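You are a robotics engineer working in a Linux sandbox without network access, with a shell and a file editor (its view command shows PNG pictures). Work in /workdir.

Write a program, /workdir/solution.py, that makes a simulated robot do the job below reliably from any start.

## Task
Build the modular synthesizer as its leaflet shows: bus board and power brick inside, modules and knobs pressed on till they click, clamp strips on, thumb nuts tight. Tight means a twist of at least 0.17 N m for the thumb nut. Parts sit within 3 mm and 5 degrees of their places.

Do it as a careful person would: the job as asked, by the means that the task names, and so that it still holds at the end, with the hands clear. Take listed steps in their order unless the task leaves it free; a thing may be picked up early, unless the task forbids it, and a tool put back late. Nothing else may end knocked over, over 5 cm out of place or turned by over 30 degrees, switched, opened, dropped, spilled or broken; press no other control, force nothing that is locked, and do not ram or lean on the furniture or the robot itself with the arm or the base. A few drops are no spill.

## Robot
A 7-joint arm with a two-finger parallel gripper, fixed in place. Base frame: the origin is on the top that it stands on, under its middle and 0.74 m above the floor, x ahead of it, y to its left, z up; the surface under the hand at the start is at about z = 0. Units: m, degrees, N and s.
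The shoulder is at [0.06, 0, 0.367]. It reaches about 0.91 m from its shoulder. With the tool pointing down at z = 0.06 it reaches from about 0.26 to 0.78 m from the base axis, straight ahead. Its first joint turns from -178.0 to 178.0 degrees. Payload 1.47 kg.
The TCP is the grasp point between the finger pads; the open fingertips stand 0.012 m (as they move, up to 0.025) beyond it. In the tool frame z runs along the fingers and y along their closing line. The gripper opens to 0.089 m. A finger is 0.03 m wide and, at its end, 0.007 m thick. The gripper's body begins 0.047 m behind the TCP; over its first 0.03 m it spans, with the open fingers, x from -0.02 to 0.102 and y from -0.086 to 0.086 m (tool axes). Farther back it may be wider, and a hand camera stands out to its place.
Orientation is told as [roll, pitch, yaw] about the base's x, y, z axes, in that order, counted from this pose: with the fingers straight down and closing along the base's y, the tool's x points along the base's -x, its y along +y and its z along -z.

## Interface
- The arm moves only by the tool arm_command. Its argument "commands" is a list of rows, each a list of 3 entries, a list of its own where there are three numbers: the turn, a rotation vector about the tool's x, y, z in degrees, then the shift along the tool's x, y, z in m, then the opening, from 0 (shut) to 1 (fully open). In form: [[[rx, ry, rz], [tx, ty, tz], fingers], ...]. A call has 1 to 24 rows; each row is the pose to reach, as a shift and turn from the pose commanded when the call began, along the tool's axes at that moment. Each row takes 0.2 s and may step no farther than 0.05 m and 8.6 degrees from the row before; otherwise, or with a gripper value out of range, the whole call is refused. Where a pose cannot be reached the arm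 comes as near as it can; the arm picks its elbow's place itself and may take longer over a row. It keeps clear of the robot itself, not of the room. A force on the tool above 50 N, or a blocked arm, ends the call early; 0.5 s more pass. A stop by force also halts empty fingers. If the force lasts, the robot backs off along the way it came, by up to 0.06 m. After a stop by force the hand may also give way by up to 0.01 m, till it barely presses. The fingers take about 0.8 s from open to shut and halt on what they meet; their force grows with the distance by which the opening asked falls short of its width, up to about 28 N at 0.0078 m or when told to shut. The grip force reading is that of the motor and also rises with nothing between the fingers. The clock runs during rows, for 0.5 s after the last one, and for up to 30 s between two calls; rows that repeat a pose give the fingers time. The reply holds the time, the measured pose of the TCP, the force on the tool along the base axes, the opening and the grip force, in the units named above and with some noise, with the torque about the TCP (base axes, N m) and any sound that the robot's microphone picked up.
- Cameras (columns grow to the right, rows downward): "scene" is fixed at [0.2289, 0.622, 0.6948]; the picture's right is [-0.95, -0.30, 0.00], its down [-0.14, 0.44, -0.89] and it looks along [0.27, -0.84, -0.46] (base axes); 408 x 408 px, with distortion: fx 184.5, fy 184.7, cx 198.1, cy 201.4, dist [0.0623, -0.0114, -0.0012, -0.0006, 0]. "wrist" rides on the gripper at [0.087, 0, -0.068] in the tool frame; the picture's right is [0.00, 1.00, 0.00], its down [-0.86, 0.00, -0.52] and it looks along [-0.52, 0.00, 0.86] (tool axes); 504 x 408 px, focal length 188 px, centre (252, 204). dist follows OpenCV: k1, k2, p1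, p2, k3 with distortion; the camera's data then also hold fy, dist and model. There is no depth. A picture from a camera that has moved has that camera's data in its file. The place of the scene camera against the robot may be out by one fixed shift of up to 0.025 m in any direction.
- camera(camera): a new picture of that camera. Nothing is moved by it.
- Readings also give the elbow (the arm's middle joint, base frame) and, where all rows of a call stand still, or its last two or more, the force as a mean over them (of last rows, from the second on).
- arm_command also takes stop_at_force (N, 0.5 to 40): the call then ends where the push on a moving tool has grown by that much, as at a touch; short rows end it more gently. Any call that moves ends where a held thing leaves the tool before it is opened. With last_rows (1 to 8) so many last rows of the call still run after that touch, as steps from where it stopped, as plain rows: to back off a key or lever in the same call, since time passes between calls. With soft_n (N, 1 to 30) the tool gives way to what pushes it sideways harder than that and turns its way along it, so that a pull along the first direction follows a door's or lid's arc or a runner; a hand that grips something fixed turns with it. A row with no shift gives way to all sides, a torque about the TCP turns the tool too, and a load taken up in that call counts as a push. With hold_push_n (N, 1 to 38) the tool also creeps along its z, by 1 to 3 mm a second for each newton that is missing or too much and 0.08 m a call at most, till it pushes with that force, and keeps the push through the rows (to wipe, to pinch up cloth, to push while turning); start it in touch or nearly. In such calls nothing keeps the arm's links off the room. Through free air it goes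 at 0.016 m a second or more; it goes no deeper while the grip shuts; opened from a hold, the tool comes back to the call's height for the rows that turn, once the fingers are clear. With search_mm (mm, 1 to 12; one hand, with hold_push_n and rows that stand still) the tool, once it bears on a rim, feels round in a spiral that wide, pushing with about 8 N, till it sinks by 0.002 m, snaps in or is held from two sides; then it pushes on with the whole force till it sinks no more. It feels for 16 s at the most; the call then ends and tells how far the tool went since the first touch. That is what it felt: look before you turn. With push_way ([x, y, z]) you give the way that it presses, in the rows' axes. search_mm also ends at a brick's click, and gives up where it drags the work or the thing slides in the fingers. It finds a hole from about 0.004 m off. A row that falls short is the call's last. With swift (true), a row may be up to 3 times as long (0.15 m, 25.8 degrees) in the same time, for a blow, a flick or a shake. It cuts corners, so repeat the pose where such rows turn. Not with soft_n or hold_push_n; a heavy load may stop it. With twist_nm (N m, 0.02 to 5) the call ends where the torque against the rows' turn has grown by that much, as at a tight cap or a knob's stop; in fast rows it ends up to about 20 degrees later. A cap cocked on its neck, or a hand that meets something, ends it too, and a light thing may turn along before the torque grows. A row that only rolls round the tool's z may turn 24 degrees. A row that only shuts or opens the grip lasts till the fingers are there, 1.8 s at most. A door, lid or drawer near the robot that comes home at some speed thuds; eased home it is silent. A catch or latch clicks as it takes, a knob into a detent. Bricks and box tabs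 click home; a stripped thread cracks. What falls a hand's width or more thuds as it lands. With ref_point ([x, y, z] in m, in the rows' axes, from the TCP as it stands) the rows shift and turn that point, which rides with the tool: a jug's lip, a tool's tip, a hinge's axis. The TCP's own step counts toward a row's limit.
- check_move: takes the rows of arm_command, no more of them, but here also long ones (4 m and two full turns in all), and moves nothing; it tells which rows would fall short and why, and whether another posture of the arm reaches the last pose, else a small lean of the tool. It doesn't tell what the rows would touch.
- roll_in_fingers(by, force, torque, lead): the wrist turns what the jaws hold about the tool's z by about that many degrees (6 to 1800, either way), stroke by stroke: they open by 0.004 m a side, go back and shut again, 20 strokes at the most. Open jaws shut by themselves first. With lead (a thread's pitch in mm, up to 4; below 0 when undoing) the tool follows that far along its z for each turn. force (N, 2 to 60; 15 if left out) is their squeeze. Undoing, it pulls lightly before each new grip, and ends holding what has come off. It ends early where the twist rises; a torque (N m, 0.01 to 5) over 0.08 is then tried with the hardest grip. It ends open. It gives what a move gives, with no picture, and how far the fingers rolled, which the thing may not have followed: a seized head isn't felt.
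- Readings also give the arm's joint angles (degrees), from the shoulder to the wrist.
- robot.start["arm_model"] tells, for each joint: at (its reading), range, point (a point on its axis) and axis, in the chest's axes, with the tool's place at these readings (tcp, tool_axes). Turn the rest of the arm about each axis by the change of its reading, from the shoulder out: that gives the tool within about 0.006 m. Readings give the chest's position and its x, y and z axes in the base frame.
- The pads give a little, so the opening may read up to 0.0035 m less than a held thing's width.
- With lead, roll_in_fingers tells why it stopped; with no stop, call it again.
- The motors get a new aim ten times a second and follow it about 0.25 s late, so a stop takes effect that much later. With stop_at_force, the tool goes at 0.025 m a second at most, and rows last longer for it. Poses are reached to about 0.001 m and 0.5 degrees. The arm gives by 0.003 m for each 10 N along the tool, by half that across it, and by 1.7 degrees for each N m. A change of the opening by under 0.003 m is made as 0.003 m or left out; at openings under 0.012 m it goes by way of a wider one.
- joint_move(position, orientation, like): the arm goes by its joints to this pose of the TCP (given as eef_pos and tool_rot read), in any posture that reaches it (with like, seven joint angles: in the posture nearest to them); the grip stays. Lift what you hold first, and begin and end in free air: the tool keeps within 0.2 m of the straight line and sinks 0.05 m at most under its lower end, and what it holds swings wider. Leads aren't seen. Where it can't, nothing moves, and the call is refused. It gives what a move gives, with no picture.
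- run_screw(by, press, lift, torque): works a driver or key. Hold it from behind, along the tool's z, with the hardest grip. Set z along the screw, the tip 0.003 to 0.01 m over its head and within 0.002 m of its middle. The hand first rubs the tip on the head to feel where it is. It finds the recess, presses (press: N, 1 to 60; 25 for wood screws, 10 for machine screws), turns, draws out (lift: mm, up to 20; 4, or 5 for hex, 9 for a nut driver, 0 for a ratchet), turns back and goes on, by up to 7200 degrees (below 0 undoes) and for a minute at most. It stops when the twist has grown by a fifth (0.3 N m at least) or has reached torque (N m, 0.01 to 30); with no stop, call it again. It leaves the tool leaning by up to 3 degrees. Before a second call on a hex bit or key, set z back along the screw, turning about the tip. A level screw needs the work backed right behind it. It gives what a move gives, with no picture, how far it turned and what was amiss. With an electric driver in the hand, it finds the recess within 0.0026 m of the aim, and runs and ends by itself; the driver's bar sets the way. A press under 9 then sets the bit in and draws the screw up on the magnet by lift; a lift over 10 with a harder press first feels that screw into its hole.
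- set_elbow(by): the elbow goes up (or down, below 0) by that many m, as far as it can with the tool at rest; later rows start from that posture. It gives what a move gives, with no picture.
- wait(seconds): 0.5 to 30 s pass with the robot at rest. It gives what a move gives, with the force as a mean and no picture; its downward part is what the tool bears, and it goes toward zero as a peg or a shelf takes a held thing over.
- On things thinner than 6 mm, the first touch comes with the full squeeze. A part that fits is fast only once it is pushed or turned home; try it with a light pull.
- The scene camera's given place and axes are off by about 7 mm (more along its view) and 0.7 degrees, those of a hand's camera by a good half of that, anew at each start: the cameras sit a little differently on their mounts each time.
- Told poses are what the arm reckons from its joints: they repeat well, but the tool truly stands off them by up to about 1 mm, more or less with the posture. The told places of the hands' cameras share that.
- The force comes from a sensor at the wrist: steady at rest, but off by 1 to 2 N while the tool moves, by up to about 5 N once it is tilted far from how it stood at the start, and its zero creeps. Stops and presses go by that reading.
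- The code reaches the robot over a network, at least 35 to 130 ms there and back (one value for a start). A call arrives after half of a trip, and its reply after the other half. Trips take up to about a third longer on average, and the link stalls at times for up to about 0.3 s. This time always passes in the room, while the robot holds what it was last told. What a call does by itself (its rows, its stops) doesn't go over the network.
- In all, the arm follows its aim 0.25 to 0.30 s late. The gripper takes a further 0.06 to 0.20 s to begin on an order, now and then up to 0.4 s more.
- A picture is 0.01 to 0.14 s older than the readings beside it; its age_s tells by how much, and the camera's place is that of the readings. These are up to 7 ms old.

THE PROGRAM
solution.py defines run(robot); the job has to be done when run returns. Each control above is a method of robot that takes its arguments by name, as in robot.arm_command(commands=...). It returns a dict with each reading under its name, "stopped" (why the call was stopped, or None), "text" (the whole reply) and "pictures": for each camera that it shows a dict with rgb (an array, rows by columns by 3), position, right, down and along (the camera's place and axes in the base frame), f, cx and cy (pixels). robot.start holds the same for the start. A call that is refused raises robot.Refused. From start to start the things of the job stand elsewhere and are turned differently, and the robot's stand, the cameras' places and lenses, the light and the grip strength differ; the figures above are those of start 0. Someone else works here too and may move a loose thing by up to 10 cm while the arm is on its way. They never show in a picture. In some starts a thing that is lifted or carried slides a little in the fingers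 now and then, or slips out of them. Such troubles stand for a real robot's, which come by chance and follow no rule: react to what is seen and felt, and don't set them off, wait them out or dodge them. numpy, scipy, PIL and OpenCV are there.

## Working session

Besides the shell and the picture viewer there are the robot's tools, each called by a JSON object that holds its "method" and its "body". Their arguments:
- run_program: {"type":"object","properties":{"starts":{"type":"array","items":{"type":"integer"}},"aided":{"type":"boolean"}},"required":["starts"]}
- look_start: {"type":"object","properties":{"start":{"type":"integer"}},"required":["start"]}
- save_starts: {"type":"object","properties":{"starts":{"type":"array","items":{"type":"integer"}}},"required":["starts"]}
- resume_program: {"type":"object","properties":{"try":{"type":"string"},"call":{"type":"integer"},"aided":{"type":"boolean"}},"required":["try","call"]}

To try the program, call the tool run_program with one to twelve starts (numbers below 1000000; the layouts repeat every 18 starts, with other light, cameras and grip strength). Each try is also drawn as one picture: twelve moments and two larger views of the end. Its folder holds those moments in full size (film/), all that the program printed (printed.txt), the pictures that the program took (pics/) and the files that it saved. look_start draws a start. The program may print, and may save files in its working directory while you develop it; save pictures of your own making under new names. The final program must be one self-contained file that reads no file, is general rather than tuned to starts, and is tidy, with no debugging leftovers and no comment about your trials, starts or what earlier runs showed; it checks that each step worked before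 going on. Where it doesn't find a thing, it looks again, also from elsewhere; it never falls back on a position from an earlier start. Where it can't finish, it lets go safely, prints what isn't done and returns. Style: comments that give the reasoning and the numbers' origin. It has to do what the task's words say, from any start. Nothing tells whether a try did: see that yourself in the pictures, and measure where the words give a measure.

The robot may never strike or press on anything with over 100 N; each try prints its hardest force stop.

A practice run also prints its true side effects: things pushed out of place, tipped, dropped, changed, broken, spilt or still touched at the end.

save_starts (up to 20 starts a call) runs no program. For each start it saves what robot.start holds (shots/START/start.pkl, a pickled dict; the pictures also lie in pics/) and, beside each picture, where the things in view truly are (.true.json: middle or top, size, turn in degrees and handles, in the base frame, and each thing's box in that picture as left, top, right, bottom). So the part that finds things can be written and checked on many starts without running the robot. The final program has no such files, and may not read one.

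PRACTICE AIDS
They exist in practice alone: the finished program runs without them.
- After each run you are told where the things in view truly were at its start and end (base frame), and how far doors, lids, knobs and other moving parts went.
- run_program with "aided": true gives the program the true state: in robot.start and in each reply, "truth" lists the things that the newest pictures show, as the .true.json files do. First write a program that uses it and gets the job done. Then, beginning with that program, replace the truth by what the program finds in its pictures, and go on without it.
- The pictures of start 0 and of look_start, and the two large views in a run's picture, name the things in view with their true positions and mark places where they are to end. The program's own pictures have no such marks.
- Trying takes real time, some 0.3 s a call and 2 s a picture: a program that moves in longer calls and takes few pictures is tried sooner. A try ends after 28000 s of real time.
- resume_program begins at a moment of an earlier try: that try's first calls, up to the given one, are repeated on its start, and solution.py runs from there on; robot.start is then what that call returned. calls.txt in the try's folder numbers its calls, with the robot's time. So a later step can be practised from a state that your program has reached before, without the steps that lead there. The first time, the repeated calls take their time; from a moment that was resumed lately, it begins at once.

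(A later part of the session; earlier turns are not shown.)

```bash
cd /workdir; cat dev/src/50_job.py
```

```text
# ----------------------------------------------------------------------------------------------
# The job
# ----------------------------------------------------------------------------------------------

STANDOFF = shift(z=-32)     # back along the tool from a grasp: the fingers are above any handle
LEANS = (0, 10, -10, 18, -18, 25, -25, 32, -32, 39, -39, 46, -46, 55, 67, 79, 90)
STEEP_LEANS = (50, 55, 45, 60, -30, -25, 0)     # to turn a fallen part; beyond -32 the camera meets the table
STEEPEST = 62               # at this lean the gripper's body is about to meet the table
RELEASE = 5.0               # how much wider than a part the jaws open to let it go
THREAD_PITCH = 1.0          # of the M6 studs
TWISTS = (0.24, 0.24, 0.22, 0.2)    # N m; the task asks for 0.17, and a weak grip slips not far above that
TRIES = 14                  # a part that lies on its head needs three even if all goes well

# A hold taken with a lean: the tool's pose in the part's frame, and the openings before and after.
Grasp = namedtuple("Grasp", "tool opening width poor")


def grasp_of(hold, lean, play):
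    """A leaning finger leads with one corner: that stays at the hold's depth, and it moves toward
    the middle of the handle as the lean grows."""
    slant = np.radians(lean)
    ahead = turn(z=hold.heading)[:3, 0] * np.cos(slant) * lean / 50
    tips = hold.spot + FINGER_HALF_WIDTH * (abs(np.sin(slant)) * UP + ahead)
    tool = shift(*tips) @ hand(hold.heading, lean) @ shift(z=-tip_reach(hold.width))
    return Grasp(tool, hold.width + play, hold.width, hold.poor)


def set_down(shape, tool, opening):
    """The lie and the pose in which a held thing is left on a table at the origin, so that it or a
    finger just touches. `tool` is told in the thing's frame. A fallen one is turned a step toward
    upright, if the hand can lean that far and leaves it only a short way to drop. A tumbled one is
    turned till the hand leans by 55 degrees; the last 35 it falls by itself."""
    lies, righting = shape.part.lies, shape.righting
    if shape.tilts:
        righting = turn(*max(tilt_of(tool @ DOWN) - 55, 0) * unit(np.cross(UP, tool[:3, 2])))
    for lie, T in [(lies[lies.index(shape) - 1], righting)] * (shape is not shape.part) + [(shape, np.eye(4))]:
        T = shift(*-apply(T, shape.height / 2 * UP)) @ T
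        T = shift(z=-min(lowest(T, shape.bulk), lowest(T @ tool, gripper_blocks(opening)))) @ T
        if lie is shape or lowest(T, shape.bulk) < 8 and tilt_of(T @ tool @ DOWN) < STEEPEST:
            return lie, T


class Builder:
    def __init__(self, robot):
        self.arm = Arm(robot)
        self.scene = Scene(self.arm)
        self.grasp = None       # the grasp on the arm's load
        self.vacated = []       # the parts that were taken up with a good hold, as they lay

    # -- planning

    def best_of(self, places, tool, opening, least, others=None, calm=(True, False)):
        """Of the places for a part, the one where the hand at `tool` on it has the most room and
        the easiest wrist; None if it has less room than `least` or no reach at each of them.
        `calm` tells which kinds of posture to try, and in which order."""
        kin, options = self.arm.kin, []
        for place in places:
            T = place @ tool
            room = self.scene.room(T, gripper_blocks(opening), others)
            if room > least and tilt_of(T @ DOWN) < STEEPEST:
                hidden = self.scene.hidden(apply(place, 10 * UP), T @ STANDOFF)
                options.append((abs(kin.roll(T)) / 45 - min(room, 5) + 6 * hidden, place))
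        for kind, (_, place) in product(calm, sorted(options, key=lambda option: option[0])):
            T = place @ tool
            if kin.reaches(T) and kin.is_calm(T) == kind and kin.reaches(T @ STANDOFF):
                return place
        return None

    def grasps(self, shape, place, others, turning):
        """Ways to take a thing at this place, best first: its pose as taken, the grasp, and the
        room that is asked for the hand. If `turning`, only those fit to set it down less fallen."""
        def awkward(way):
            lean, hold, calm = way
            slant = round(tilt_of(place @ hand(hold.heading, lean) @ DOWN))
            return max(abs(lean), slant - 5) + hold.poor + 16 * (not calm)

        ways = product(STEEP_LEANS if turning else LEANS, shape.holds, (True, False))
        for (least, play), (lean, hold, calm) in product(((1.5, 10), (0.3, 6)), ways if turning else sorted(ways, key=awkward)):
            grasp = grasp_of(hold, lean, play)
            if shape.symmetry and clearance(grasp.tool, gripper_blocks(grasp.opening), np.eye(4), shape.bulk) < 0:
                continue
            if not turning or set_down(shape, grasp.tool, hold.width + RELEASE)[0] is not shape:
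                origins = [place @ spin for spin in shape.spins()]
                origin = self.best_of(origins, grasp.tool, grasp.opening, least, others, [calm])
                if origin is not None:
                    yield origin, grasp, least

    def plans(self, thing, seat):
        """Ways to move the thing, best first: its pose as taken, the grasp, and the turn with
        which it goes into the seat. That is None where it has to be set down and taken anew."""
        shape, target = thing.shape, self.scene.seat_pose(seat)
        places = [target @ spin for spin in shape.spins() if shape is seat.shape]
        others = self.scene.besides(thing)
        makeshifts = []
        for turning in [True] * (shape is not seat.shape and not shape.tilts) + [False]:
            for origin, grasp, least in self.grasps(shape, thing.pose, others, turning):
                place = self.best_of(places * (not grasp.poor), grasp.tool, grasp.width + RELEASE, least, others)
                if place is None:
                    makeshifts.append((origin, grasp, None))
                else:
                    yield origin, grasp, inv(target) @ place
        yield from makeshifts

    def slides(self, thing):
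        """Ways to slide a thing that leaves the fingers no room to where it does: the tool's pose
        with shut fingertips on the thing's top, and the shift. Where none is sure to help, those
        come first that tend to roll it upright."""
        scene, shape, others = self.scene, thing.shape, self.scene.besides(thing)
        top = at_height(levelled(thing.pose @ shift(z=shape.height / 2)), -lowest(DOWN @ thing.pose, shape.bulk))
        touches = [top @ turn(z=yaw) @ shift(aside, 0, tip_reach(0)) @ hand(0)
                   for aside in (0, 6, -6, 12, -12) for yaw in range(0, 360, 15)]
        raised = shift(z=3) @ thing.pose
        tightest, makeshifts = min(scene.room(raised, shape.bulk, others) - 1, 0), []
        for heading in (0, 180, 90, 270, 45, 135, 225, 315):
            for distance in range(12, 61, 8):
                way = shift(*distance * (top @ turn(z=heading))[:3, 0])
                free = (T for T in touches if all(scene.room(end, gripper_blocks(0), others) > 1
                                                  and self.arm.kin.reaches(end) for end in (T, way @ T)))
                touch = next(free, None)
                if touch is None or scene.room(way @ raised, shape.bulk, others) < tightest:
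                    break
                if any(least > 1 for _, _, least in islice(self.grasps(shape, way @ thing.pose, others, False), 1)):
                    yield touch, way
                    break
                makeshifts.append((way[:3, 3] @ thing.pose[:3, 2] - distance / 10, touch, way))
        for _, touch, way in sorted(makeshifts, key=lambda makeshift: makeshift[0]):
            yield touch, way

    # -- taking and carrying

    def take(self, thing, origin, grasp):
        arm, scene, shape = self.arm, self.scene, thing.shape
        thing.pose = origin
        arm.opening = grasp.opening
        if not arm.travel(origin @ grasp.tool @ STANDOFF):
            raise Trouble(f"the hand did not get over the {shape.name}")
        # Close to the case the camera may be unable to see it once more.
        found = scene.hidden(thing.centre, arm.tool) > 0.3 or scene.confirm(thing, scene.snap()) and thing.shape is shape
        if not found or gap(thing.pose, origin)[0] > 8 or gap(thing.pose, origin)[1] > 12:
            raise Trouble(f"the {shape.name} is not where it was")
        goal = thing.pose @ grasp.tool
        arm.through([goal @ STANDOFF, goal @ shift(z=-18), goal, goal], (48, 48, 3, 3), stop_at_force=4)
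        if gap(arm.tool, goal)[0] < 2.5:
            if arm.stopped:     # closing lengthens the fingers by up to 2 mm
                arm.through([arm.aim @ shift(z=-2)])
            arm.grip(0)
        if abs(arm.width - grasp.width) > 2.5:
            arm.grip(grasp.opening)
            arm.through([arm.aim @ STANDOFF])
            scene.lose(thing)
            raise Trouble(f"the fingers did not get hold of the {shape.name}")
        # The jaws centre and square the part; how it stands between them is what was seen.
        seen = inv(arm.tool) @ thing.pose @ grasp.tool
        scene.loose.remove(thing)
        self.grasp, arm.load = grasp, Thing(shape, shift(seen[0, 3], 0, seen[2, 3]) @ inv(grasp.tool))
        arm.clicks = 0

    def slide(self, thing, touch, way):
        """The pads grip far better than the bench does, so a light push on its top takes a thing along."""
        arm = self.arm
        arm.opening = 0
        if arm.travel(touch @ STANDOFF) and arm.lower(touch, 12, 15):
            arm.send([arm.aim] * 3, hold_push_n=4)
            arm.through([way @ arm.aim], 3, hold_push_n=4)
            thing.pose = way @ thing.pose
        arm.through([arm.aim @ STANDOFF])
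        self.scene.lose(thing)

    def is_fast(self):
        """Tries the load with a light pull: the arm gives by 3 mm at 10 N, and no part weighs 3 N."""
        arm = self.arm
        arm.through([shift(z=3) @ arm.aim] * 3)
        fast = arm.force[2] < -4.5
        arm.through([shift(z=-3) @ arm.aim])
        return fast

    def check_load(self, before):
        """Notices a load that has left the fingers since the tool was at `before`. The stop comes
        late, so the load is to be looked for some 50 mm back along the way."""
        arm, load = self.arm, self.arm.load
        if arm.width < self.grasp.width - 3:
            arm.load = None
            back = (before - arm.tool)[:2, 3]
            below = shift(*unit(back) * min(norm(back), 50)) @ levelled(arm.tool @ load.pose)
            self.scene.lose(Thing(load.shape.part, at_height(below, self.scene.floor_under(below[:3, 3]))))
            raise Trouble(f"the {load.shape.name} slipped out of the fingers")

    def measure_load(self, view):
        """Finds how the load now stands in the fingers. One picture does not tell a shift along the
        line of sight, so the load is taken to have slid straight down, and a long one to have swung."""
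        arm, load = self.arm, self.arm.load
        T = arm.tool @ load.pose
        pivot = levelled(inv(load.pose) @ shift(z=tip_reach(arm.width) - 5) @ DOWN)
        options = [(fit([view], load.shape, T, (0.5, 0.2, 0.3, 0.2, 0.5, 0.3), 2, pivot), 0.06)]
        slips = ((2, 0.7, 0.03), (2, 8, 0)) if load.shape.radius > 50 else ((0.5, 0.5, 0.03),)
        for sunk, (aside, swing, bonus) in product((0, 4, 8), slips):
            slack = (aside, 0.3, 3, 0.3, swing, 0.5)
            options.append((fit([view], load.shape, shift(z=-sunk) @ T, slack, 4, pivot), bonus))
        # The less a fit assumes, the likelier it is.
        T = max(options, key=lambda option: view.support(load.shape, option[0]) + option[1])[0]
        load.pose = inv(arm.tool) @ T
        return view.behind([(T, load.shape.bulk)])

    def carry(self, place):
        """Carries the load over this place. True if it got there."""
        arm, before = self.arm, self.arm.tool
        arrived = arm.travel(arm.overhead(place @ inv(arm.load.pose)))
        if not arrived:     # empty jaws need a moment to shut
            arm.send([arm.aim] * 4)
        self.check_load(before)
        return arrived

    def aim_at(self, seat, spin):
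        """Carries the load over the seat and measures both there. Gives the tool's pose for the seat."""
        arm, scene = self.arm, self.scene
        for _ in range(6):
            if self.carry(scene.seat_pose(seat, seat.proud) @ spin) and scene.track_case(self.measure_load(scene.snap())):
                goal = scene.seat_pose(seat, seat.proud) @ spin @ inv(arm.load.pose)
                if gap(goal, arm.tool)[1] < 3:
                    return goal
        raise Trouble(f"the {seat.shape.name} could not be brought over its seat")

    def let_go(self):
        """Opens and backs off. Gives the thing as it was left."""
        arm = self.arm
        thing = Thing(arm.load.shape, arm.tool @ arm.load.pose)
        arm.grip(self.grasp.width + RELEASE)
        arm.load = None
        self.scene.lose(thing)
        arm.through([arm.aim @ STANDOFF] * 2)
        return thing

    def put(self, seat, spin):
        """Sets the load into the seat. It is in if it comes to rest well down its guides. A nut or
        knob that stops early bears on the end of its stud or shaft, and is felt onto it. A nut has
        so short a way down its stud that the height alone does not tell, so it is always felt."""
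        arm = self.arm
        for attempt in range(4):
            goal = self.aim_at(seat, spin)
            touched = arm.lower(goal, seat.guided + 9, 6)
            early = arm.tool[2, 3] - goal[2, 3]
            doubtful = seat.shape is NUT or early > 1.5 and (attempt or seat.shape is KNOB)
            if touched and doubtful and early < seat.guided + 5:
                arm.send([arm.aim] * 4, hold_push_n=8, search_mm=4, push_way=(-UP @ arm.aim[:3, :3]).tolist())
            self.check_load(goal)
            if touched and arm.tool[2, 3] - goal[2, 3] < min(seat.guided / 2, 4):
                return self.let_go()
        raise Trouble(f"the {seat.shape.name} does not go into its seat")

    def bare_places(self):
        """Poses for the load on bare spots round the case where it can also be taken up again. A plain
        top is under 0.08 rough, the lines of the mat are under 0.14, and things are mostly over 0.25.
        Where the load or its like was taken from is nearly as good as a plain top."""
        arm, scene, shape = self.arm, self.scene, self.arm.load.shape
        tool, opening = inv(arm.load.pose), self.grasp.width + RELEASE
        lie, left = set_down(shape, tool, opening)
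        turns = [turn(z=yaw) for yaw in range(0, 360, 90 if shape.radius > 30 else 45)]
        spots = [grounded(scene.bench @ shift(x, y)) for x in range(-260, 301, 40) for y in range(-200, 241, 40)]
        # The hand leans most freely in the middle of the arm's reach.
        spots.sort(key=lambda T: abs(arm.kin.polar(T)[0] - 470) + gap(T, arm.tool)[0])

        def plain(least, most):
            return ([spot @ way for way in turns if least <= scene.roughness(spot @ way, lie) < most] for spot in spots)

        former = ([T @ way for way in turns[::2]] for part, T in self.vacated
                  if part is shape.part and scene.room(shift(z=3) @ T, part.bulk) > 0)
        for group in chain(plain(0, 0.08), former, plain(0.08, 0.14), plain(0.14, 0.25)):
            places = [shift(z=0.5) @ T @ left for T in group if any(self.grasps(lie, T, None, lie is not lie.part))]
            place = self.best_of(places, tool, opening, 0)
            if place is not None:
                yield place

    def park(self):
        """Sets the load down where it can be taken anew. An early touch shows that a spot is taken,
        unless it comes as early at the next spot: then the load hangs lower than was thought."""
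        arm, expected = self.arm, 0
        for place in islice(self.bare_places(), 4):
            goal = place @ inv(arm.load.pose)
            if self.carry(place):
                arm.lower(goal, 15 + 25 * (arm.load.shape is not arm.load.shape.part), 5)
                self.check_load(goal)
                early = arm.tool[2, 3] - goal[2, 3]
                if early < 7 or abs(early - expected) < 3:
                    return self.let_go()
                expected = early
        raise Trouble("there is no free spot")

    # -- taking a part home

    def upright_over(self, place, tool, opening):
        places = [levelled(place) @ turn(z=yaw) for yaw in range(0, 360, 15)]
        place = self.best_of(places, tool, opening, -np.inf)
        if place is None:       # the reach is judged with a margin, so the arm may get there all the same
            place = min(places, key=lambda T: abs(self.arm.kin.roll(T @ tool)))
        return place @ tool

    def press(self, seat):
        """Pushes on the part's top with shut fingertips, harder and harder till it clicks; held by
        its sides it would slip first."""
        arm, scene = self.arm, self.scene
        if arm.clicks:      # it has gone home already
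            return
        top = scene.seat_pose(seat, seat.proud + seat.shape.height)
        goal = self.upright_over(top, shift(z=tip_reach(0)) @ hand(0), 0)
        if gap(at_height(goal, arm.aim[2, 3]), arm.aim)[0] < 3 and tilt_of(arm.aim @ DOWN) < 1.5:
            goal = shift(*goal[:3, 3]) @ pose(levelled(arm.aim @ DOWN)[:3, :3]) @ DOWN
        else:
            arm.travel(shift(z=15) @ goal)
        arm.grip(0)
        if not arm.lower(goal, 5, 4) or arm.tool[2, 3] > goal[2, 3] + 3:
            arm.through([shift(z=25) @ arm.aim])
            raise Trouble(f"the {seat.shape.name} does not stand at the height of its seat")
        for force in (15, 23, 30, 38):
            if not arm.clicks:
                arm.send([arm.aim] * 7, hold_push_n=force)
        for _ in range(3):      # each mm adds 3.3 N, and push fits take up to 45 N
            if not arm.clicks and not arm.stopped:
                arm.send([shift(z=-1) @ arm.aim] * 3)
        arm.through([shift(z=40) @ arm.aim])
        if not arm.clicks:
            raise Trouble(f"the {seat.shape.name} did not click")

    def straddle(self, seat, grasp):
        """Brings the open, upright hand down round a nut on its stud."""
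        arm, scene = self.arm, self.scene
        arm.opening = grasp.opening
        for _ in range(3):
            goal = self.upright_over(scene.seat_pose(seat), grasp.tool, grasp.opening)
            on_case = inv(scene.case.pose) @ goal
            if arm.travel(goal @ STANDOFF) and scene.track_case(scene.snap()):
                goal = scene.case.pose @ on_case
                if arm.through([goal @ STANDOFF, goal, goal], stop_at_force=4):
                    return
                arm.through([arm.aim @ STANDOFF])
        raise Trouble("the fingers did not get down to the nut")

    def tighten(self, seat):
        """Spins the nut down its six turns of thread, half a turn at a time, and twists it tight.
        Plain rows keep to the stud's axis more closely than roll_in_fingers, which is therefore left
        only the last twist. With its tips 6 mm over the strip the hand holds the nut's head all the way."""
        arm, scene = self.arm, self.scene
        grasp = grasp_of(Hold((0, 0, 6), 0, 24), 0, 8)
        for twist in TWISTS:
            self.straddle(seat, grasp)
            arm.roll(-88, grasp.opening)
            for _ in range(14):
                if not (arm.roll(176, 0, twist_nm=0.1) and arm.roll(-176, grasp.opening)):
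                    break
            reply = arm.call("roll_in_fingers", by=540, torque=twist, lead=THREAD_PITCH)
            arm.grip(grasp.opening)
            arm.through([arm.aim @ STANDOFF] * 2)
            if "torque" in str(reply["stopped"]):
                break
        else:
            raise Trouble("the nut does not come tight")
        if not scene.sits(seat, scene.snap()):
            raise Trouble("the nut is tight but not down on the strip")

    # -- the whole

    def bring(self, seat, choice):
        """Gets a part into the seat, by another plan for each choice. Gives the thing as it was
        left there, or None if it first had to be moved to where it can be taken to suit the seat."""
        arm, scene = self.arm, self.scene
        place = scene.seat_pose(seat)
        thing = scene.locate(seat.shape, place[:3, 3])
        plans = list(islice(self.plans(thing, seat), choice + 1))
        if not plans:
            slides = list(islice(self.slides(thing), choice + 1))
            if not slides:
                raise Trouble(f"there is no way to take the {seat.shape.name}")
            self.slide(thing, *slides[-1])
            return None
        origin, grasp, spin = plans[-1]
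        self.take(thing, origin, grasp)
        seated = any(gap(thing.pose, scene.seat_pose(other))[0] < other.proud + 5 for other in SEATS if other.shape is thing.shape)
        if seat.finish and seated and self.is_fast():
            left = self.let_go()
            if gap(thing.pose, place)[0] > seat.proud + 5:
                left.view = thing.view
                scene.visits += [left.centre] * TRIES
                raise Trouble(f"the {seat.shape.name} that was taken is fast in another seat")
            arm.clicks += 1
            return left
        if spin is None:
            self.park()
            return None
        if tilt_of(thing.pose) < 1 and thing.pose[2, 3] < REST_HEIGHT + 3:
            self.vacated.append((thing.shape, levelled(thing.pose)))
        left = self.put(seat, spin)
        if not scene.sits(seat, scene.snap(), seat.proud):
            raise Trouble(f"the {seat.shape.name} is not seen in its seat")
        return left

    def finish(self, seat, thing):
        scene = self.scene
        scene.loose.remove(thing)       # the hand is to go for it, not to keep clear of it
        try:
            if seat.finish:
                getattr(self, seat.finish)(seat)
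        except Trouble:
            scene.lose(thing)
            raise
        scene.set_built(scene.built + [seat])

    def install(self, seat):
        """Fills one seat. After any trouble it starts over from what the camera shows."""
        troubles = 0
        for _ in range(TRIES):
            try:
                if self.arm.load:
                    self.park()
                thing = self.bring(seat, troubles // 2)
                if thing:
                    self.finish(seat, thing)
                    return
            except Trouble as trouble:
                troubles += 1
                print(f"Once more: {trouble}.")
        raise Trouble(f"the {seat.shape.name} could not be fitted")

    def review(self, seats):
        """Looks the case over, and counts as loose again what is no longer in its seat."""
        scene = self.scene
        view = scene.look(scene.case.centre, 190, yaw_of(scene.case.pose))
        for seat in seats:
            if seat in scene.built and not scene.sits(seat, view):
                scene.set_built([other for other in scene.built if other is not seat])
                scene.lose(Thing(seat.shape, scene.seat_pose(seat)))

    def build(self):
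        scene = self.scene
        scene.find_case()
        scene.survey(list(dict.fromkeys(seat.shape for seat in SEATS)), NEAR_BY)
        for step in STEPS:
            for _ in range(3):
                for seat in step:
                    if seat not in scene.built:
                        self.install(seat)
                self.review(step)
                if all(seat in scene.built for seat in step):
                    break
            else:
                raise Trouble("a part does not stay in its seat")

    def retire(self):
        """Sets down what is still held and takes the hand clear."""
        arm = self.arm
        if arm.load:
            with suppress(Trouble):
                self.park()
        if arm.load:
            arm.lower(shift(z=-lowest(arm.aim @ arm.load.pose, arm.load.shape.bulk)) @ arm.aim, TRAVEL_HEIGHT, 4)
            self.let_go()
        arm.through([arm.overhead(arm.aim, 2 * TRAVEL_HEIGHT)])


def run(robot):
    builder = Builder(robot)
    for action in (builder.build, builder.retire):
        try:
            action()
        except Trouble as trouble:
            print(f"Stopped: {trouble}.")
    left = [seat.shape.name for seat in SEATS if seat not in builder.scene.built]
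    print("Not fitted: " + ", ".join(left) if left else "The synthesizer is built.")
```

```bash
cd /workdir; cat dev/src/30_vision.py
```

```text
# ----------------------------------------------------------------------------------------------
# Seeing: wire models of the things are matched to the edges in the hand camera's pictures
# ----------------------------------------------------------------------------------------------

# What changes on stepping over an edge into a thing, as weights on relative red, green and blue.
# Weights that sum to zero see a hue and are blind to shadows.
ANY = (0, 0, 0)
BRIGHTER = (0.58, 0.58, 0.58)
DARKER = (-0.58, -0.58, -0.58)
GREENER = (-2.0, 2.4, -0.4)
GOLDEN = (1.05, 0.75, -1.8)
GOLD_ON_BLACK = (1.2, 0.4, -0.4)
BLACK_ON_GREEN = (0.3, -1.4, 0.0)

SEEN = 0.45     # least support of a thing that is there: about half of its edges are plain to see
LIKELY, SURE = 0.6, 0.7      # supports that chance likenesses seldom and hardly ever reach

# Middle and half width of the hue in degrees, then the least and most saturation.
COLOURS = {"red": (0, 16, 0.22, 1), "yellow": (43, 21, 0.42, 1), "blue": (221, 18, 0.33, 1),
           "green": (135, 38, 0.27, 1), "brass": (42, 20, 0.42, 1), "grey": (0, 180, 0, 0.3),
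           "black": (0, 180, 0, 0.45)}


def has_colour(rgb, name):
    hue, width, least, most = COLOURS[name]
    hsv = cv2.cvtColor(rgb.reshape(-1, 1, 3), cv2.COLOR_RGB2HSV).reshape(rgb.shape)
    return (np.abs(wrap(hsv[..., 0] - hue)) <= width) & (hsv[..., 1] >= least) & (hsv[..., 1] <= most)


class Shape:
    """Wire model of a thing, with its origin under its middle.

    Every edge sample is a row of seven vectors: its place, the edge's direction, the way into
    the thing, the colour key, the normals of the two faces that meet there, and a last one whose
    first entry says that the edge shows only where it is part of the outline."""

    def __init__(self, name, top, symmetry):
        self.name = name
        self.top = top              # height of the face that is searched for
        self.symmetry = symmetry    # the turn after which it looks the same; 0 if round
        self.samples = np.zeros((0, 7, 3))
        self.marks = np.zeros((0, 2, 3))        # places of print, and the step from each to plain ground
        self.blocks, self.solids = [], []       # both are in the hand's way, but only blocks hide edges
        self.barrels, self.paints = [], []
        self.holds = []
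        self.levels = (2.0,)        # heights at which it may be lying: table and tray floor are 0 and 4
        self.tilts = []             # for a tumbled part: the turns in which it is searched for
        self.guesses = []           # turns about its middle by which a first sighting may be wrong
        self.part = self            # the upright shape of the same part
        self.lies = [self]          # the shapes of all the ways in which the part may come to lie
        self.righting = None        # for a fallen part: the turn that brings it to the lie before
        self.proof = SEEN           # the support that it takes to believe in it

    @property
    def bulk(self):
        return np.array(self.blocks + self.solids)

    @property
    def height(self):
        return self.bulk[:, 1, 2].max()

    @property
    def radius(self):
        return np.abs(self.bulk[:, :, :2]).max()

    def spins(self):
        """The turns about its axis that leave it looking the same."""
        return [turn(z=angle) for angle in range(0, 360, self.symmetry or 15)]

    def joined(self, parts):
        """This shape with others set on it, each at a place and not turned."""
        whole = Shape(self.name, self.top, self.symmetry)
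        whole.levels = self.levels
        for part, place in [(self, np.zeros(3))] + parts:
            whole.samples = np.concatenate([whole.samples, part.samples + np.eye(7)[:, :1] * place])
            whole.marks = np.concatenate([whole.marks, part.marks + np.eye(2)[:, :1] * place])
            whole.blocks += [block + place for block in part.blocks]
            whole.solids += [solid + place for solid in part.solids]
        return whole

    def laid(self, how, top, symmetry):
        """A shape made of barrels, turned by `how` through right angles and put on the ground."""
        shape = Shape(self.name, top, symmetry)
        how = shift(*-apply(how, self.height / 2 * UP)) @ how
        how = shift(z=-lowest(how, self.bulk)) @ how
        shape.samples = np.concatenate([self.samples[:, :6] @ how[:3, :3].T, self.samples[:, 6:]], 1)
        shape.samples[:, 0] += how[:3, 3]
        shape.samples[:, 3] = self.samples[:, 3]
        shape.solids = [np.sort(apply(how, solid), 0) for solid in self.solids]
        shape.barrels = [(how, *barrel[1:]) for barrel in self.barrels]
        shape.paints = [(colour, apply(how, spots)) for colour, spots in self.paints]
        return shape

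    def may_lie_as(self, fallen, righting=None):
        """A fallen part shows little more than an outline, and so needs better proof."""
        fallen.part, fallen.levels, fallen.righting, fallen.proof = self, self.levels, righting, self.proof + 0.15
        self.lies.append(fallen)

    def _add(self, place, along, inward, key, face, other, outline=False):
        rows = np.broadcast_arrays(place, along, inward, key, face, other, (outline, 0, 0))
        self.samples = np.concatenate([self.samples, np.stack(rows, 1)])

    def edge(self, a, b, inward, key=ANY, face=UP, other=UP, outline=False, spacing=4.0):
        a, b = np.array(a, float), np.array(b, float)
        count = np.clip(round(norm(b - a) / spacing), 2, 18)    # or long edges would drown the details
        s = np.linspace(1.5, norm(b - a) - 1.5, count)[:, None]
        self._add(a + s * unit(b - a), unit(b - a), inward, key, face, other, outline)

    def rectangle(self, x, y, z, key=ANY, face=UP, **style):
        (x0, y0, _), (x1, y1, _) = box(x, y, 0)
        corners = np.array([(x0, y0, z), (x1, y0, z), (x1, y1, z), (x0, y1, z)])
        for a, b in zip(corners, np.roll(corners, -1, 0)):
            inward = np.cross(UP, unit(b - a))
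            self.edge(a, b, inward + 0.5 * (UP - face), key, face, -inward, **style)

    def cuboid(self, x, y, z, key, spacing=4.0):
        """A block that shows only by its outline."""
        (x0, y0, z0), (x1, y1, z1) = block = box(x, y, z)
        self.blocks.append(block)
        self.rectangle(x, y, z1, key, outline=True, spacing=spacing)
        self.rectangle(x, y, z0, key, -UP, outline=True, spacing=spacing)
        for px, sx in ((x0, -1), (x1, 1)):
            for py, sy in ((y0, -1), (y1, 1)):
                self.edge((px, py, z0), (px, py, z1), (-sx, -sy, 0), key, (sx, 0, 0), (0, sy, 0), True, spacing)

    def ring(self, x, y, z, radius, key=ANY, face=UP, rim=False, count=12):
        """A circle on a face, or a barrel's rim."""
        angle = np.arange(count) * 2 * np.pi / count
        out = np.stack([np.cos(angle), np.sin(angle), 0 * angle], 1)
        self._add((x, y, z) + radius * out, np.cross(UP, out), -out - rim * face, key, face, out if rim else face, rim)

    def barrel(self, radius, low, high, key):
        """An upright cylinder that shows only by its outline."""
        self.barrels.append((np.eye(4), radius, low, high, key))
        self.solids.append(box(radius, radius, (low, high)))
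        self.ring(0, 0, low, radius, key, -UP, True, round(2 * radius))
        self.ring(0, 0, high, radius, key, UP, True, round(2 * radius))

    def paint(self, colour, xs, ys, z):
        self.paints.append((colour, np.array([(x, y, z) for x in xs for y in ys], float)))

    def mark(self, xs, ys, z, step):
        self.marks = np.concatenate([self.marks, [((x, y, z), step) for x in xs for y in ys]])

    def bare(self, spots, eye):
        """The spots of paint that the eye can judge: not hidden, nor seen so flat that they mirror."""
        return spots[~blocked(eye, spots + 0.5 * UP, self.blocks) & (unit(eye - spots)[:, 2] > 0.45)]

    def seen_from(self, eye):
        """The edge samples that an eye at this place, in the thing's frame, can see."""
        rows = self.samples
        facing = (rows[:, 4:6] * (eye - rows[:, :1])).sum(2) > 0
        rows = rows[np.where(rows[:, 6, 0] > 0, facing[:, 0] != facing[:, 1], facing.any(1))]
        rows = rows[~blocked(eye, rows[:, 0], [b + [[0.4], [-0.4]] for b in self.blocks]), :4]
        for frame, radius, low, high, key in self.barrels:
            x, y, z = apply(inv(frame), eye)
            if np.hypot(x, y) > 0.3 * abs(z) + radius:      # else its sides are a mere pixel or two long
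                for angle in np.arctan2(y, x) + np.array([-1, 1]) * np.arccos(radius / np.hypot(x, y)):
                    out, axis = frame[:3, :3] @ (np.cos(angle), np.sin(angle), 0), frame[:3, 2]
                    rows = np.concatenate([rows, [[frame[:3, 3] + radius * out + s * axis, axis, -out, key]
                                                  for s in np.arange(low + 2, high - 1, 3)]])
        for frame, radius, low, high, _ in self.barrels[:-1]:       # each may hide the ones after it
            rays = apply(inv(frame), rows[:, 0] + np.arange(1, 16)[:, None, None] * unit(eye - rows[:, 0]))
            inside = (norm(rays[..., :2]) < radius - 0.4) & (np.abs(rays[..., 2] * 2 - low - high) < high - low - 0.8)
            rows = rows[~inside.any(0)]
        return rows


class Camera:
    """How the hand camera truly sits against its told pose; found by calibration."""

    def __init__(self):
        self.error = np.eye(4)


class View:
    """One picture of the hand camera, with the tool's pose and opening at that moment."""

    def __init__(self, picture, camera, tool, width):
        self.image = np.asarray(picture["rgb"], np.float32)
        self.camera = camera
        axes = np.array([picture[name] for name in ("right", "down", "along")]).T
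        self.told = pose(Rotation.from_matrix(axes).as_matrix(), np.array(picture["position"]) / MM)
        self.focal = picture["f"]
        self.centre = np.array([picture["cx"], picture["cy"]]) - 0.5    # pixel 0 spans 0 to 1
        self.cover = [(tool, gripper_blocks(width)[:-1])]     # poses and blocks that hide part of the view

    @property
    def pose(self):
        return self.told @ self.camera.error

    def behind(self, cover):
        """The same view with more of it hidden."""
        view = copy(self)
        view.cover = self.cover + cover
        return view

    def project(self, points, T=np.eye(4)):
        q = apply(inv(self.pose) @ T, points)
        return self.centre + self.focal * q[..., :2] / np.maximum(q[..., 2:], 1.0)

    def sample(self, pixels):
        grid = pixels.reshape(len(pixels), -1, 2).astype(np.float32)
        colours = cv2.remap(self.image, grid, None, cv2.INTER_CUBIC, borderMode=cv2.BORDER_REPLICATE)
        return np.clip(colours, 0, 255).reshape(pixels.shape[:-1] + (3,))

    def shows(self, points, T=np.eye(4)):
        """Which points are inside the picture and not behind the gripper or other cover."""
        pixels = self.project(points, T)
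        seen = ((pixels > 3) & (pixels < np.array(self.image.shape[1::-1]) - 4)).all(1)
        for frame, blocks in self.cover:
            eye = apply(inv(frame), self.pose[:3, 3])
            seen[seen] = ~blocked(eye, apply(inv(frame) @ T, points[seen]), blocks)
        return seen

    def edges(self, shape, T, reach):
        """Looks for each visible model edge within `reach` pixels along its normal. Gives the
        model points, their normals in the picture, the pixels found and how clear each edge is."""
        rows = shape.seen_from(apply(inv(T), self.pose[:3, 3]))
        rows = rows[self.shows(rows[:, 0], T)]
        if not len(rows):
            return np.zeros((0, 3)), np.zeros((0, 2)), np.zeros((0, 2)), np.zeros(0)
        points, keys = rows[:, 0], rows[:, 3]
        pixels = self.project(points, T)
        along = unit(self.project(points + rows[:, 1], T) - pixels)
        normal = along[:, ::-1] * (1, -1)
        normal *= np.sign(((self.project(points + rows[:, 2], T) - pixels) * normal).sum(1))[:, None]
        s = np.arange(-np.ceil(2 * reach) - 3, np.ceil(2 * reach) + 4) / 2
        lines = pixels[:, None] + s[:, None] * normal[:, None]
        profile = sum(self.sample(lines + k * along[:, None]) for k in (-1.2, 0, 1.2)) / 3
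        # Dividing by the local colour makes an edge in shadow count as much as one in the light;
        # the 15 grey levels keep the grain of black surfaces from counting.
        slope = (profile[:, 3:] - profile[:, :-3]) / (profile.mean(1, keepdims=True) + 15)
        s = (s[3:] + s[:-3]) / 2
        strength = np.where(keys.any(1)[:, None], (slope * keys[:, None]).sum(2), norm(slope))
        left, mid, right = strength[:, :-2], strength[:, 1:-1], strength[:, 2:]
        peak = np.where((mid >= left) & (mid > right), np.maximum(mid, 0), 0)
        best = (np.sqrt(peak) * np.exp(-(s[1:-1] / reach) ** 2)).argmax(1)
        pick = np.arange(len(best)), best
        bend = np.maximum(2 * mid[pick] - left[pick] - right[pick], 1e-6)
        offset = s[1:-1][best] + 0.25 * np.clip((right[pick] - left[pick]) / bend, -1, 1)
        clear = peak[pick] ** 2 / (peak[pick] ** 2 + 0.1 ** 2)
        return points, normal, pixels + offset[:, None] * normal, clear

    def support(self, shape, T):
        """From 0 to 1: how well the picture bears out the shape at this pose."""
        points, normal, found, clear = self.edges(shape, T, 2.0)
        eye = apply(inv(T), self.pose[:3, 3])
        if len(points) < 12 or unit(eye)[2] < 0.4 and not (shape.barrels or shape.tilts):
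            return 0.0      # a flat thing seen edge on is a mere line
        match = clear * np.exp(-(norm(found - self.project(points, T)) / 1.1) ** 4)
        # Edges of both main directions must match, or any straight rim would pass for a long thing.
        weights = (normal @ np.linalg.eigh(normal.T @ normal)[1]) ** 2 + 0.02
        score = np.sqrt(np.prod(match @ weights / weights.sum(0)))
        for colour, spots in shape.paints:
            spots = shape.bare(spots[self.shows(spots, T)], eye)
            if len(spots):
                score *= min(1.0, has_colour(self.sample(self.project(spots, T)), colour).mean() / 0.6)
        return score

    def ink(self, shape, T):
        """How much the shape's marks stand out from the ground beside them."""
        places, steps = shape.marks[:, 0], shape.marks[:, 1]
        eye = apply(inv(T), self.pose[:3, 3])
        seen = np.ones(len(places), bool)
        for k in (-1, 0, 1):
            seen &= self.shows(places + k * steps, T) & ~blocked(eye, places + k * steps + 0.5 * UP, shape.bulk)
        if not seen.any():
            return 0.0
        before, on, after = (self.sample(self.project((places + k * steps)[seen], T)) for k in (-1, 0, 1))
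        # The lesser of the two differences ignores the border of a shadow.
        return np.mean(np.minimum(norm(on - before), norm(on - after)) / (norm(on) + 25))

    def plan(self, T, half, step):
        """The plane z = 0 of the frame T as if seen square on, and which of it is in sight."""
        x, y = (np.arange(-round(h / step), round(h / step) + 1) * step for h in half)
        points = np.stack(np.broadcast_arrays(x[None], y[:, None], 0.0), 2)
        coarse = points[::3, ::3]
        seen = self.shows(coarse.reshape(-1, 3), T).reshape(coarse.shape[:2]).astype(np.float32)
        seen = cv2.resize(seen, points.shape[1::-1]) > 0.99
        return self.sample(self.project(points, T)), seen, points


def fit(views, shape, T, slack, reach=3.0, pivot=np.eye(4), camera=None):
    """Refines the pose T to match the edges in all views. `slack` holds how far it may be off along
    and about the axes of the pivot, a pose on the thing. With a camera, its error is fitted too.

    Blur and shine make a thing look up to half a pixel larger or smaller, which for a nut or knob
    would mean 5 mm in distance. So these may be magnified by about that much in each view."""
    slack = np.r_[slack, (6, 6, 6, 0.7, 0.7, 0.7) if camera else (), [0.5 if shape.barrels else 0.001] * len(views)]
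    probes = np.eye(6) * 0.01
    change = np.zeros(len(slack))
    for span in np.r_[np.geomspace(reach, 1.5, 4 + int(reach)), 1.5, 1.5]:
        matches = [(view, *view.edges(shape, T, span)) for view in views]
        rows, misses, weights = [], [], []
        for own, (view, points, normal, found, clear) in zip(np.eye(len(views)), matches):
            pixels, whole = view.project(points, T), view.project(shape.samples[:, 0], T)
            zoom = ((pixels - whole.mean(0)) * normal).sum(1) / max(norm(whole.std(0)), 1)
            frames = [T @ pivot @ nudge(probe) @ inv(pivot) for probe in probes]
            if camera:
                frames += [view.pose @ nudge(-probe) @ inv(view.pose) @ T for probe in probes]
            moves = [((view.project(points, F) - pixels) * normal).sum(1) / 0.01 for F in frames]
            rows.append(np.c_[np.transpose(moves), np.outer(zoom, own)])
            misses.append(((found - pixels) * normal).sum(1))
            weights.append(clear)
        J, miss, clear = np.concatenate(rows), np.concatenate(misses), np.concatenate(weights)
        step = np.zeros(len(slack))
        for scale in span * np.array([0.8, 0.5, 0.35]):
            weight = clear / (1 + ((miss - J @ step) / scale) ** 2) / scale ** 2
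            step = np.linalg.solve(J.T * weight @ J + np.diag(slack ** -2.0),
                                   J.T @ (weight * miss) - change / slack ** 2)
        change[:-len(views)] += step[:-len(views)]
        T = T @ pivot @ nudge(step[:6]) @ inv(pivot)
        if camera:
            camera.error = camera.error @ nudge(step[6:12])
    return T


def pattern(shape, T, eye, level):
    """The edges of a thing at T as the eye sees them on this level, told in complex numbers: their
    places, their normals and their colour keys, and the spots of each paint. Of a thing that lies
    flat only the upper edges are taken, which look the same from anywhere."""
    eye = eye if shape.tilts else apply(T, 1e5 * UP + (1, 2, 0))

    def mapped(points):
        rays = apply(T, points) - eye
        return (eye + rays * (level - eye[2]) / rays[:, 2:] - T[:3, 3])[:, :2] @ (1, 1j)

    rows = shape.seen_from(apply(inv(T), eye))
    if not shape.tilts:
        rows = rows[(np.abs(rows[:, 0, 2] - shape.top) < (13 if shape.barrels else 2.5)) & (np.abs(rows[:, 1, 2]) < 0.8)]
    places = mapped(rows[:, 0])
    normals = 1j * (mapped(rows[:, 0] + rows[:, 1]) - places)
    normals *= np.sign(((mapped(rows[:, 0] + rows[:, 2]) - places) * normals.conj()).real)
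    paints = [mapped(shape.bare(spots, apply(inv(T), eye))) for _, spots in shape.paints]
    return places, normals, rows[:, 3], paints


def sightings(view, shape, centre, radius, ground, count):
    """Poses near `centre` at which the shape might rest on the height `ground`, best first.

    The picture is mapped on the level of the shape's upper edges. There those edges are a rigid
    pattern, so all places are tried at once by correlation, for one turn after the other."""
    level, size = ground + shape.top, norm(shape.samples[:, 0, :2]).max()
    step = max((view.pose[2, 3] - level) / view.focal, size / 60, radius / 160)
    border, middle = int((size + 40 * bool(shape.tilts)) / step) + 2, int(radius / step)
    image, seen, grid = view.plan(shift(centre[0], centre[1], level), [(border + middle) * step] * 2, step)
    smooth = cv2.GaussianBlur(image, (0, 0), 0.7)
    scale = seen[..., None] / (cv2.GaussianBlur(image, (0, 0), 2.5) + 15)
    slope = (cv2.Sobel(smooth, -1, 1, 0) + 1j * cv2.Sobel(smooth, -1, 0, 1)) * scale / 4
    # Gradients are complex numbers. Squared, they no longer tell which side is the brighter.
    # For each colour key there are 16 maps: how clear an edge is at each of 16 bearings.
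    maps = {}
    for key in set(map(tuple, shape.samples[:, 3])):
        field = slope @ key if any(key) else (slope ** 2).sum(2)
        field = field / (np.abs(field) + (0.12 if any(key) else 0.12 ** 2))
        maps[key] = [cv2.GaussianBlur(np.maximum((field * bearing).real, 0).astype(np.float32), (0, 0), 0.8)
                     for bearing in np.exp(-2j * np.pi * np.arange(16) / 16)]
    masks = [(has_colour(smooth, colour) & seen).astype(np.float32) for colour, _ in shape.paints]
    grid = grid[border:-border, border:-border]

    def mean_over(layers, places):
        corners = np.round([places.imag / step, places.real / step]).astype(int).clip(-border, border) + border
        total = np.zeros(grid.shape[:2], np.float32)
        for layer, row, column in zip(layers, *corners):
            total += layer[row:row + len(total), column:column + len(total)]
        return total / len(places)

    found = []
    for tilt in shape.tilts or [np.eye(4)]:
        rest = shift(centre[0], centre[1], ground - lowest(tilt, shape.bulk))
        best, best_yaw = np.zeros(grid.shape[:2]), np.zeros(grid.shape[:2])
        for yaw in np.arange(0, 180, np.degrees(2.2 * step / size)) if shape.symmetry else [0]:
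            places, normals, keys, paints = pattern(shape, rest @ turn(z=yaw) @ tilt, view.pose[:3, 3], level)
            score = 1.0
            for mask, spots in zip(masks, paints):
                score = score * (np.minimum(1, mean_over([mask] * len(spots), spots) / 0.6) if len(spots) else 1)
            if np.max(score) > 0.5:
                bearings = np.round(np.angle(normals ** np.where(keys.any(1), 1, 2)) * 8 / np.pi).astype(int) % 16
                score = score * mean_over([maps[tuple(key)][k] for key, k in zip(keys, bearings)], places)
                best_yaw[score > best] = yaw
                best = np.maximum(best, score)
        best[norm(grid) > radius] = 0
        for _ in range(count):
            at = np.unravel_index(best.argmax(), best.shape)
            if best[at] > 0.15:
                found.append((best[at], shift(*grid[at][:2]) @ rest @ turn(z=best_yaw[at]) @ tilt))
            offsets = np.abs((grid - grid[at]) @ turn(z=best_yaw[at])[:3, :2])
            best[(offsets < 0.5 * shape.bulk[:, 1, :2].max(0) + 10).all(2)] = 0
    return [T for _, T in sorted(found, key=lambda item: -item[0])[:count + len(shape.tilts)]]


def support(views, shape, T):
    return min(view.support(shape, T) for view in views)


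def settle(views, shape, T, reach=4.0, untouched=False):
    """The pose near T that suits the views best, and its support. A thing is taken to lie flat
    unless a tilted pose does clearly better, as a small tilt is easily read into the grain. Into
    a nut or knob even a large one is, so they count as flat while they are untouched."""
    yaw = 15 if shape.symmetry else 0.01
    middle = shift(z=shape.top)

    def best(starts, slack):
        return max((fit(views, shape, start, slack, reach, middle) for start in starts),
                   key=lambda found: support(views, shape, found))

    guesses = [np.eye(4)] + shape.guesses + shape.tilts * (len(views) > 1)
    starts = [levelled(T @ middle) @ guess @ inv(middle) for guess in guesses]
    flat = best([start for start in starts if tilt_of(start) < 1], (10, 10, 5, 0.01, 0.01, yaw))
    T = best([T if tilt_of(T) > 1 else flat] + [start for start in starts if tilt_of(start) > 1], (10, 10, 10, 15, 15, yaw))
    gain = support(views, shape, T) - support(views, shape, flat)
    if gain < 0.05 or shape.barrels and (untouched or gain < 0.12 or tilt_of(T) < 15):
        T = flat
    if len(shape.marks):    # it looks alike both ways round but for its marks
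        T = max((T, T @ turn(z=180)), key=lambda way: sum(view.ink(shape, way) for view in views))
    return T, support(views, shape, T)


def overlap(shape_a, A, shape_b, B):
    """Whether two things would fill the same space if they stood at the same height."""
    return clearance(grounded(A), shape_a.bulk, grounded(B), shape_b.bulk) < -1.5


def detect(view, shape, centre, radius, count, levels=None):
    """Where the view shows things of this shape round the centre: (pose, support), best first."""
    found = []
    tries = [settle([view], shape, T) for level in levels or shape.levels
             for T in sightings(view, shape, centre, radius, level, count)]
    for T, score in sorted(tries, key=lambda item: -item[1]):
        whole = view.shows(shape.samples[:, 0], T).mean() > 0.75    # a few edges fit almost anywhere
        if score > shape.proof and whole and not any(overlap(shape, T, shape, other) for other, _ in found):
            found.append((T, score))
    return found
```

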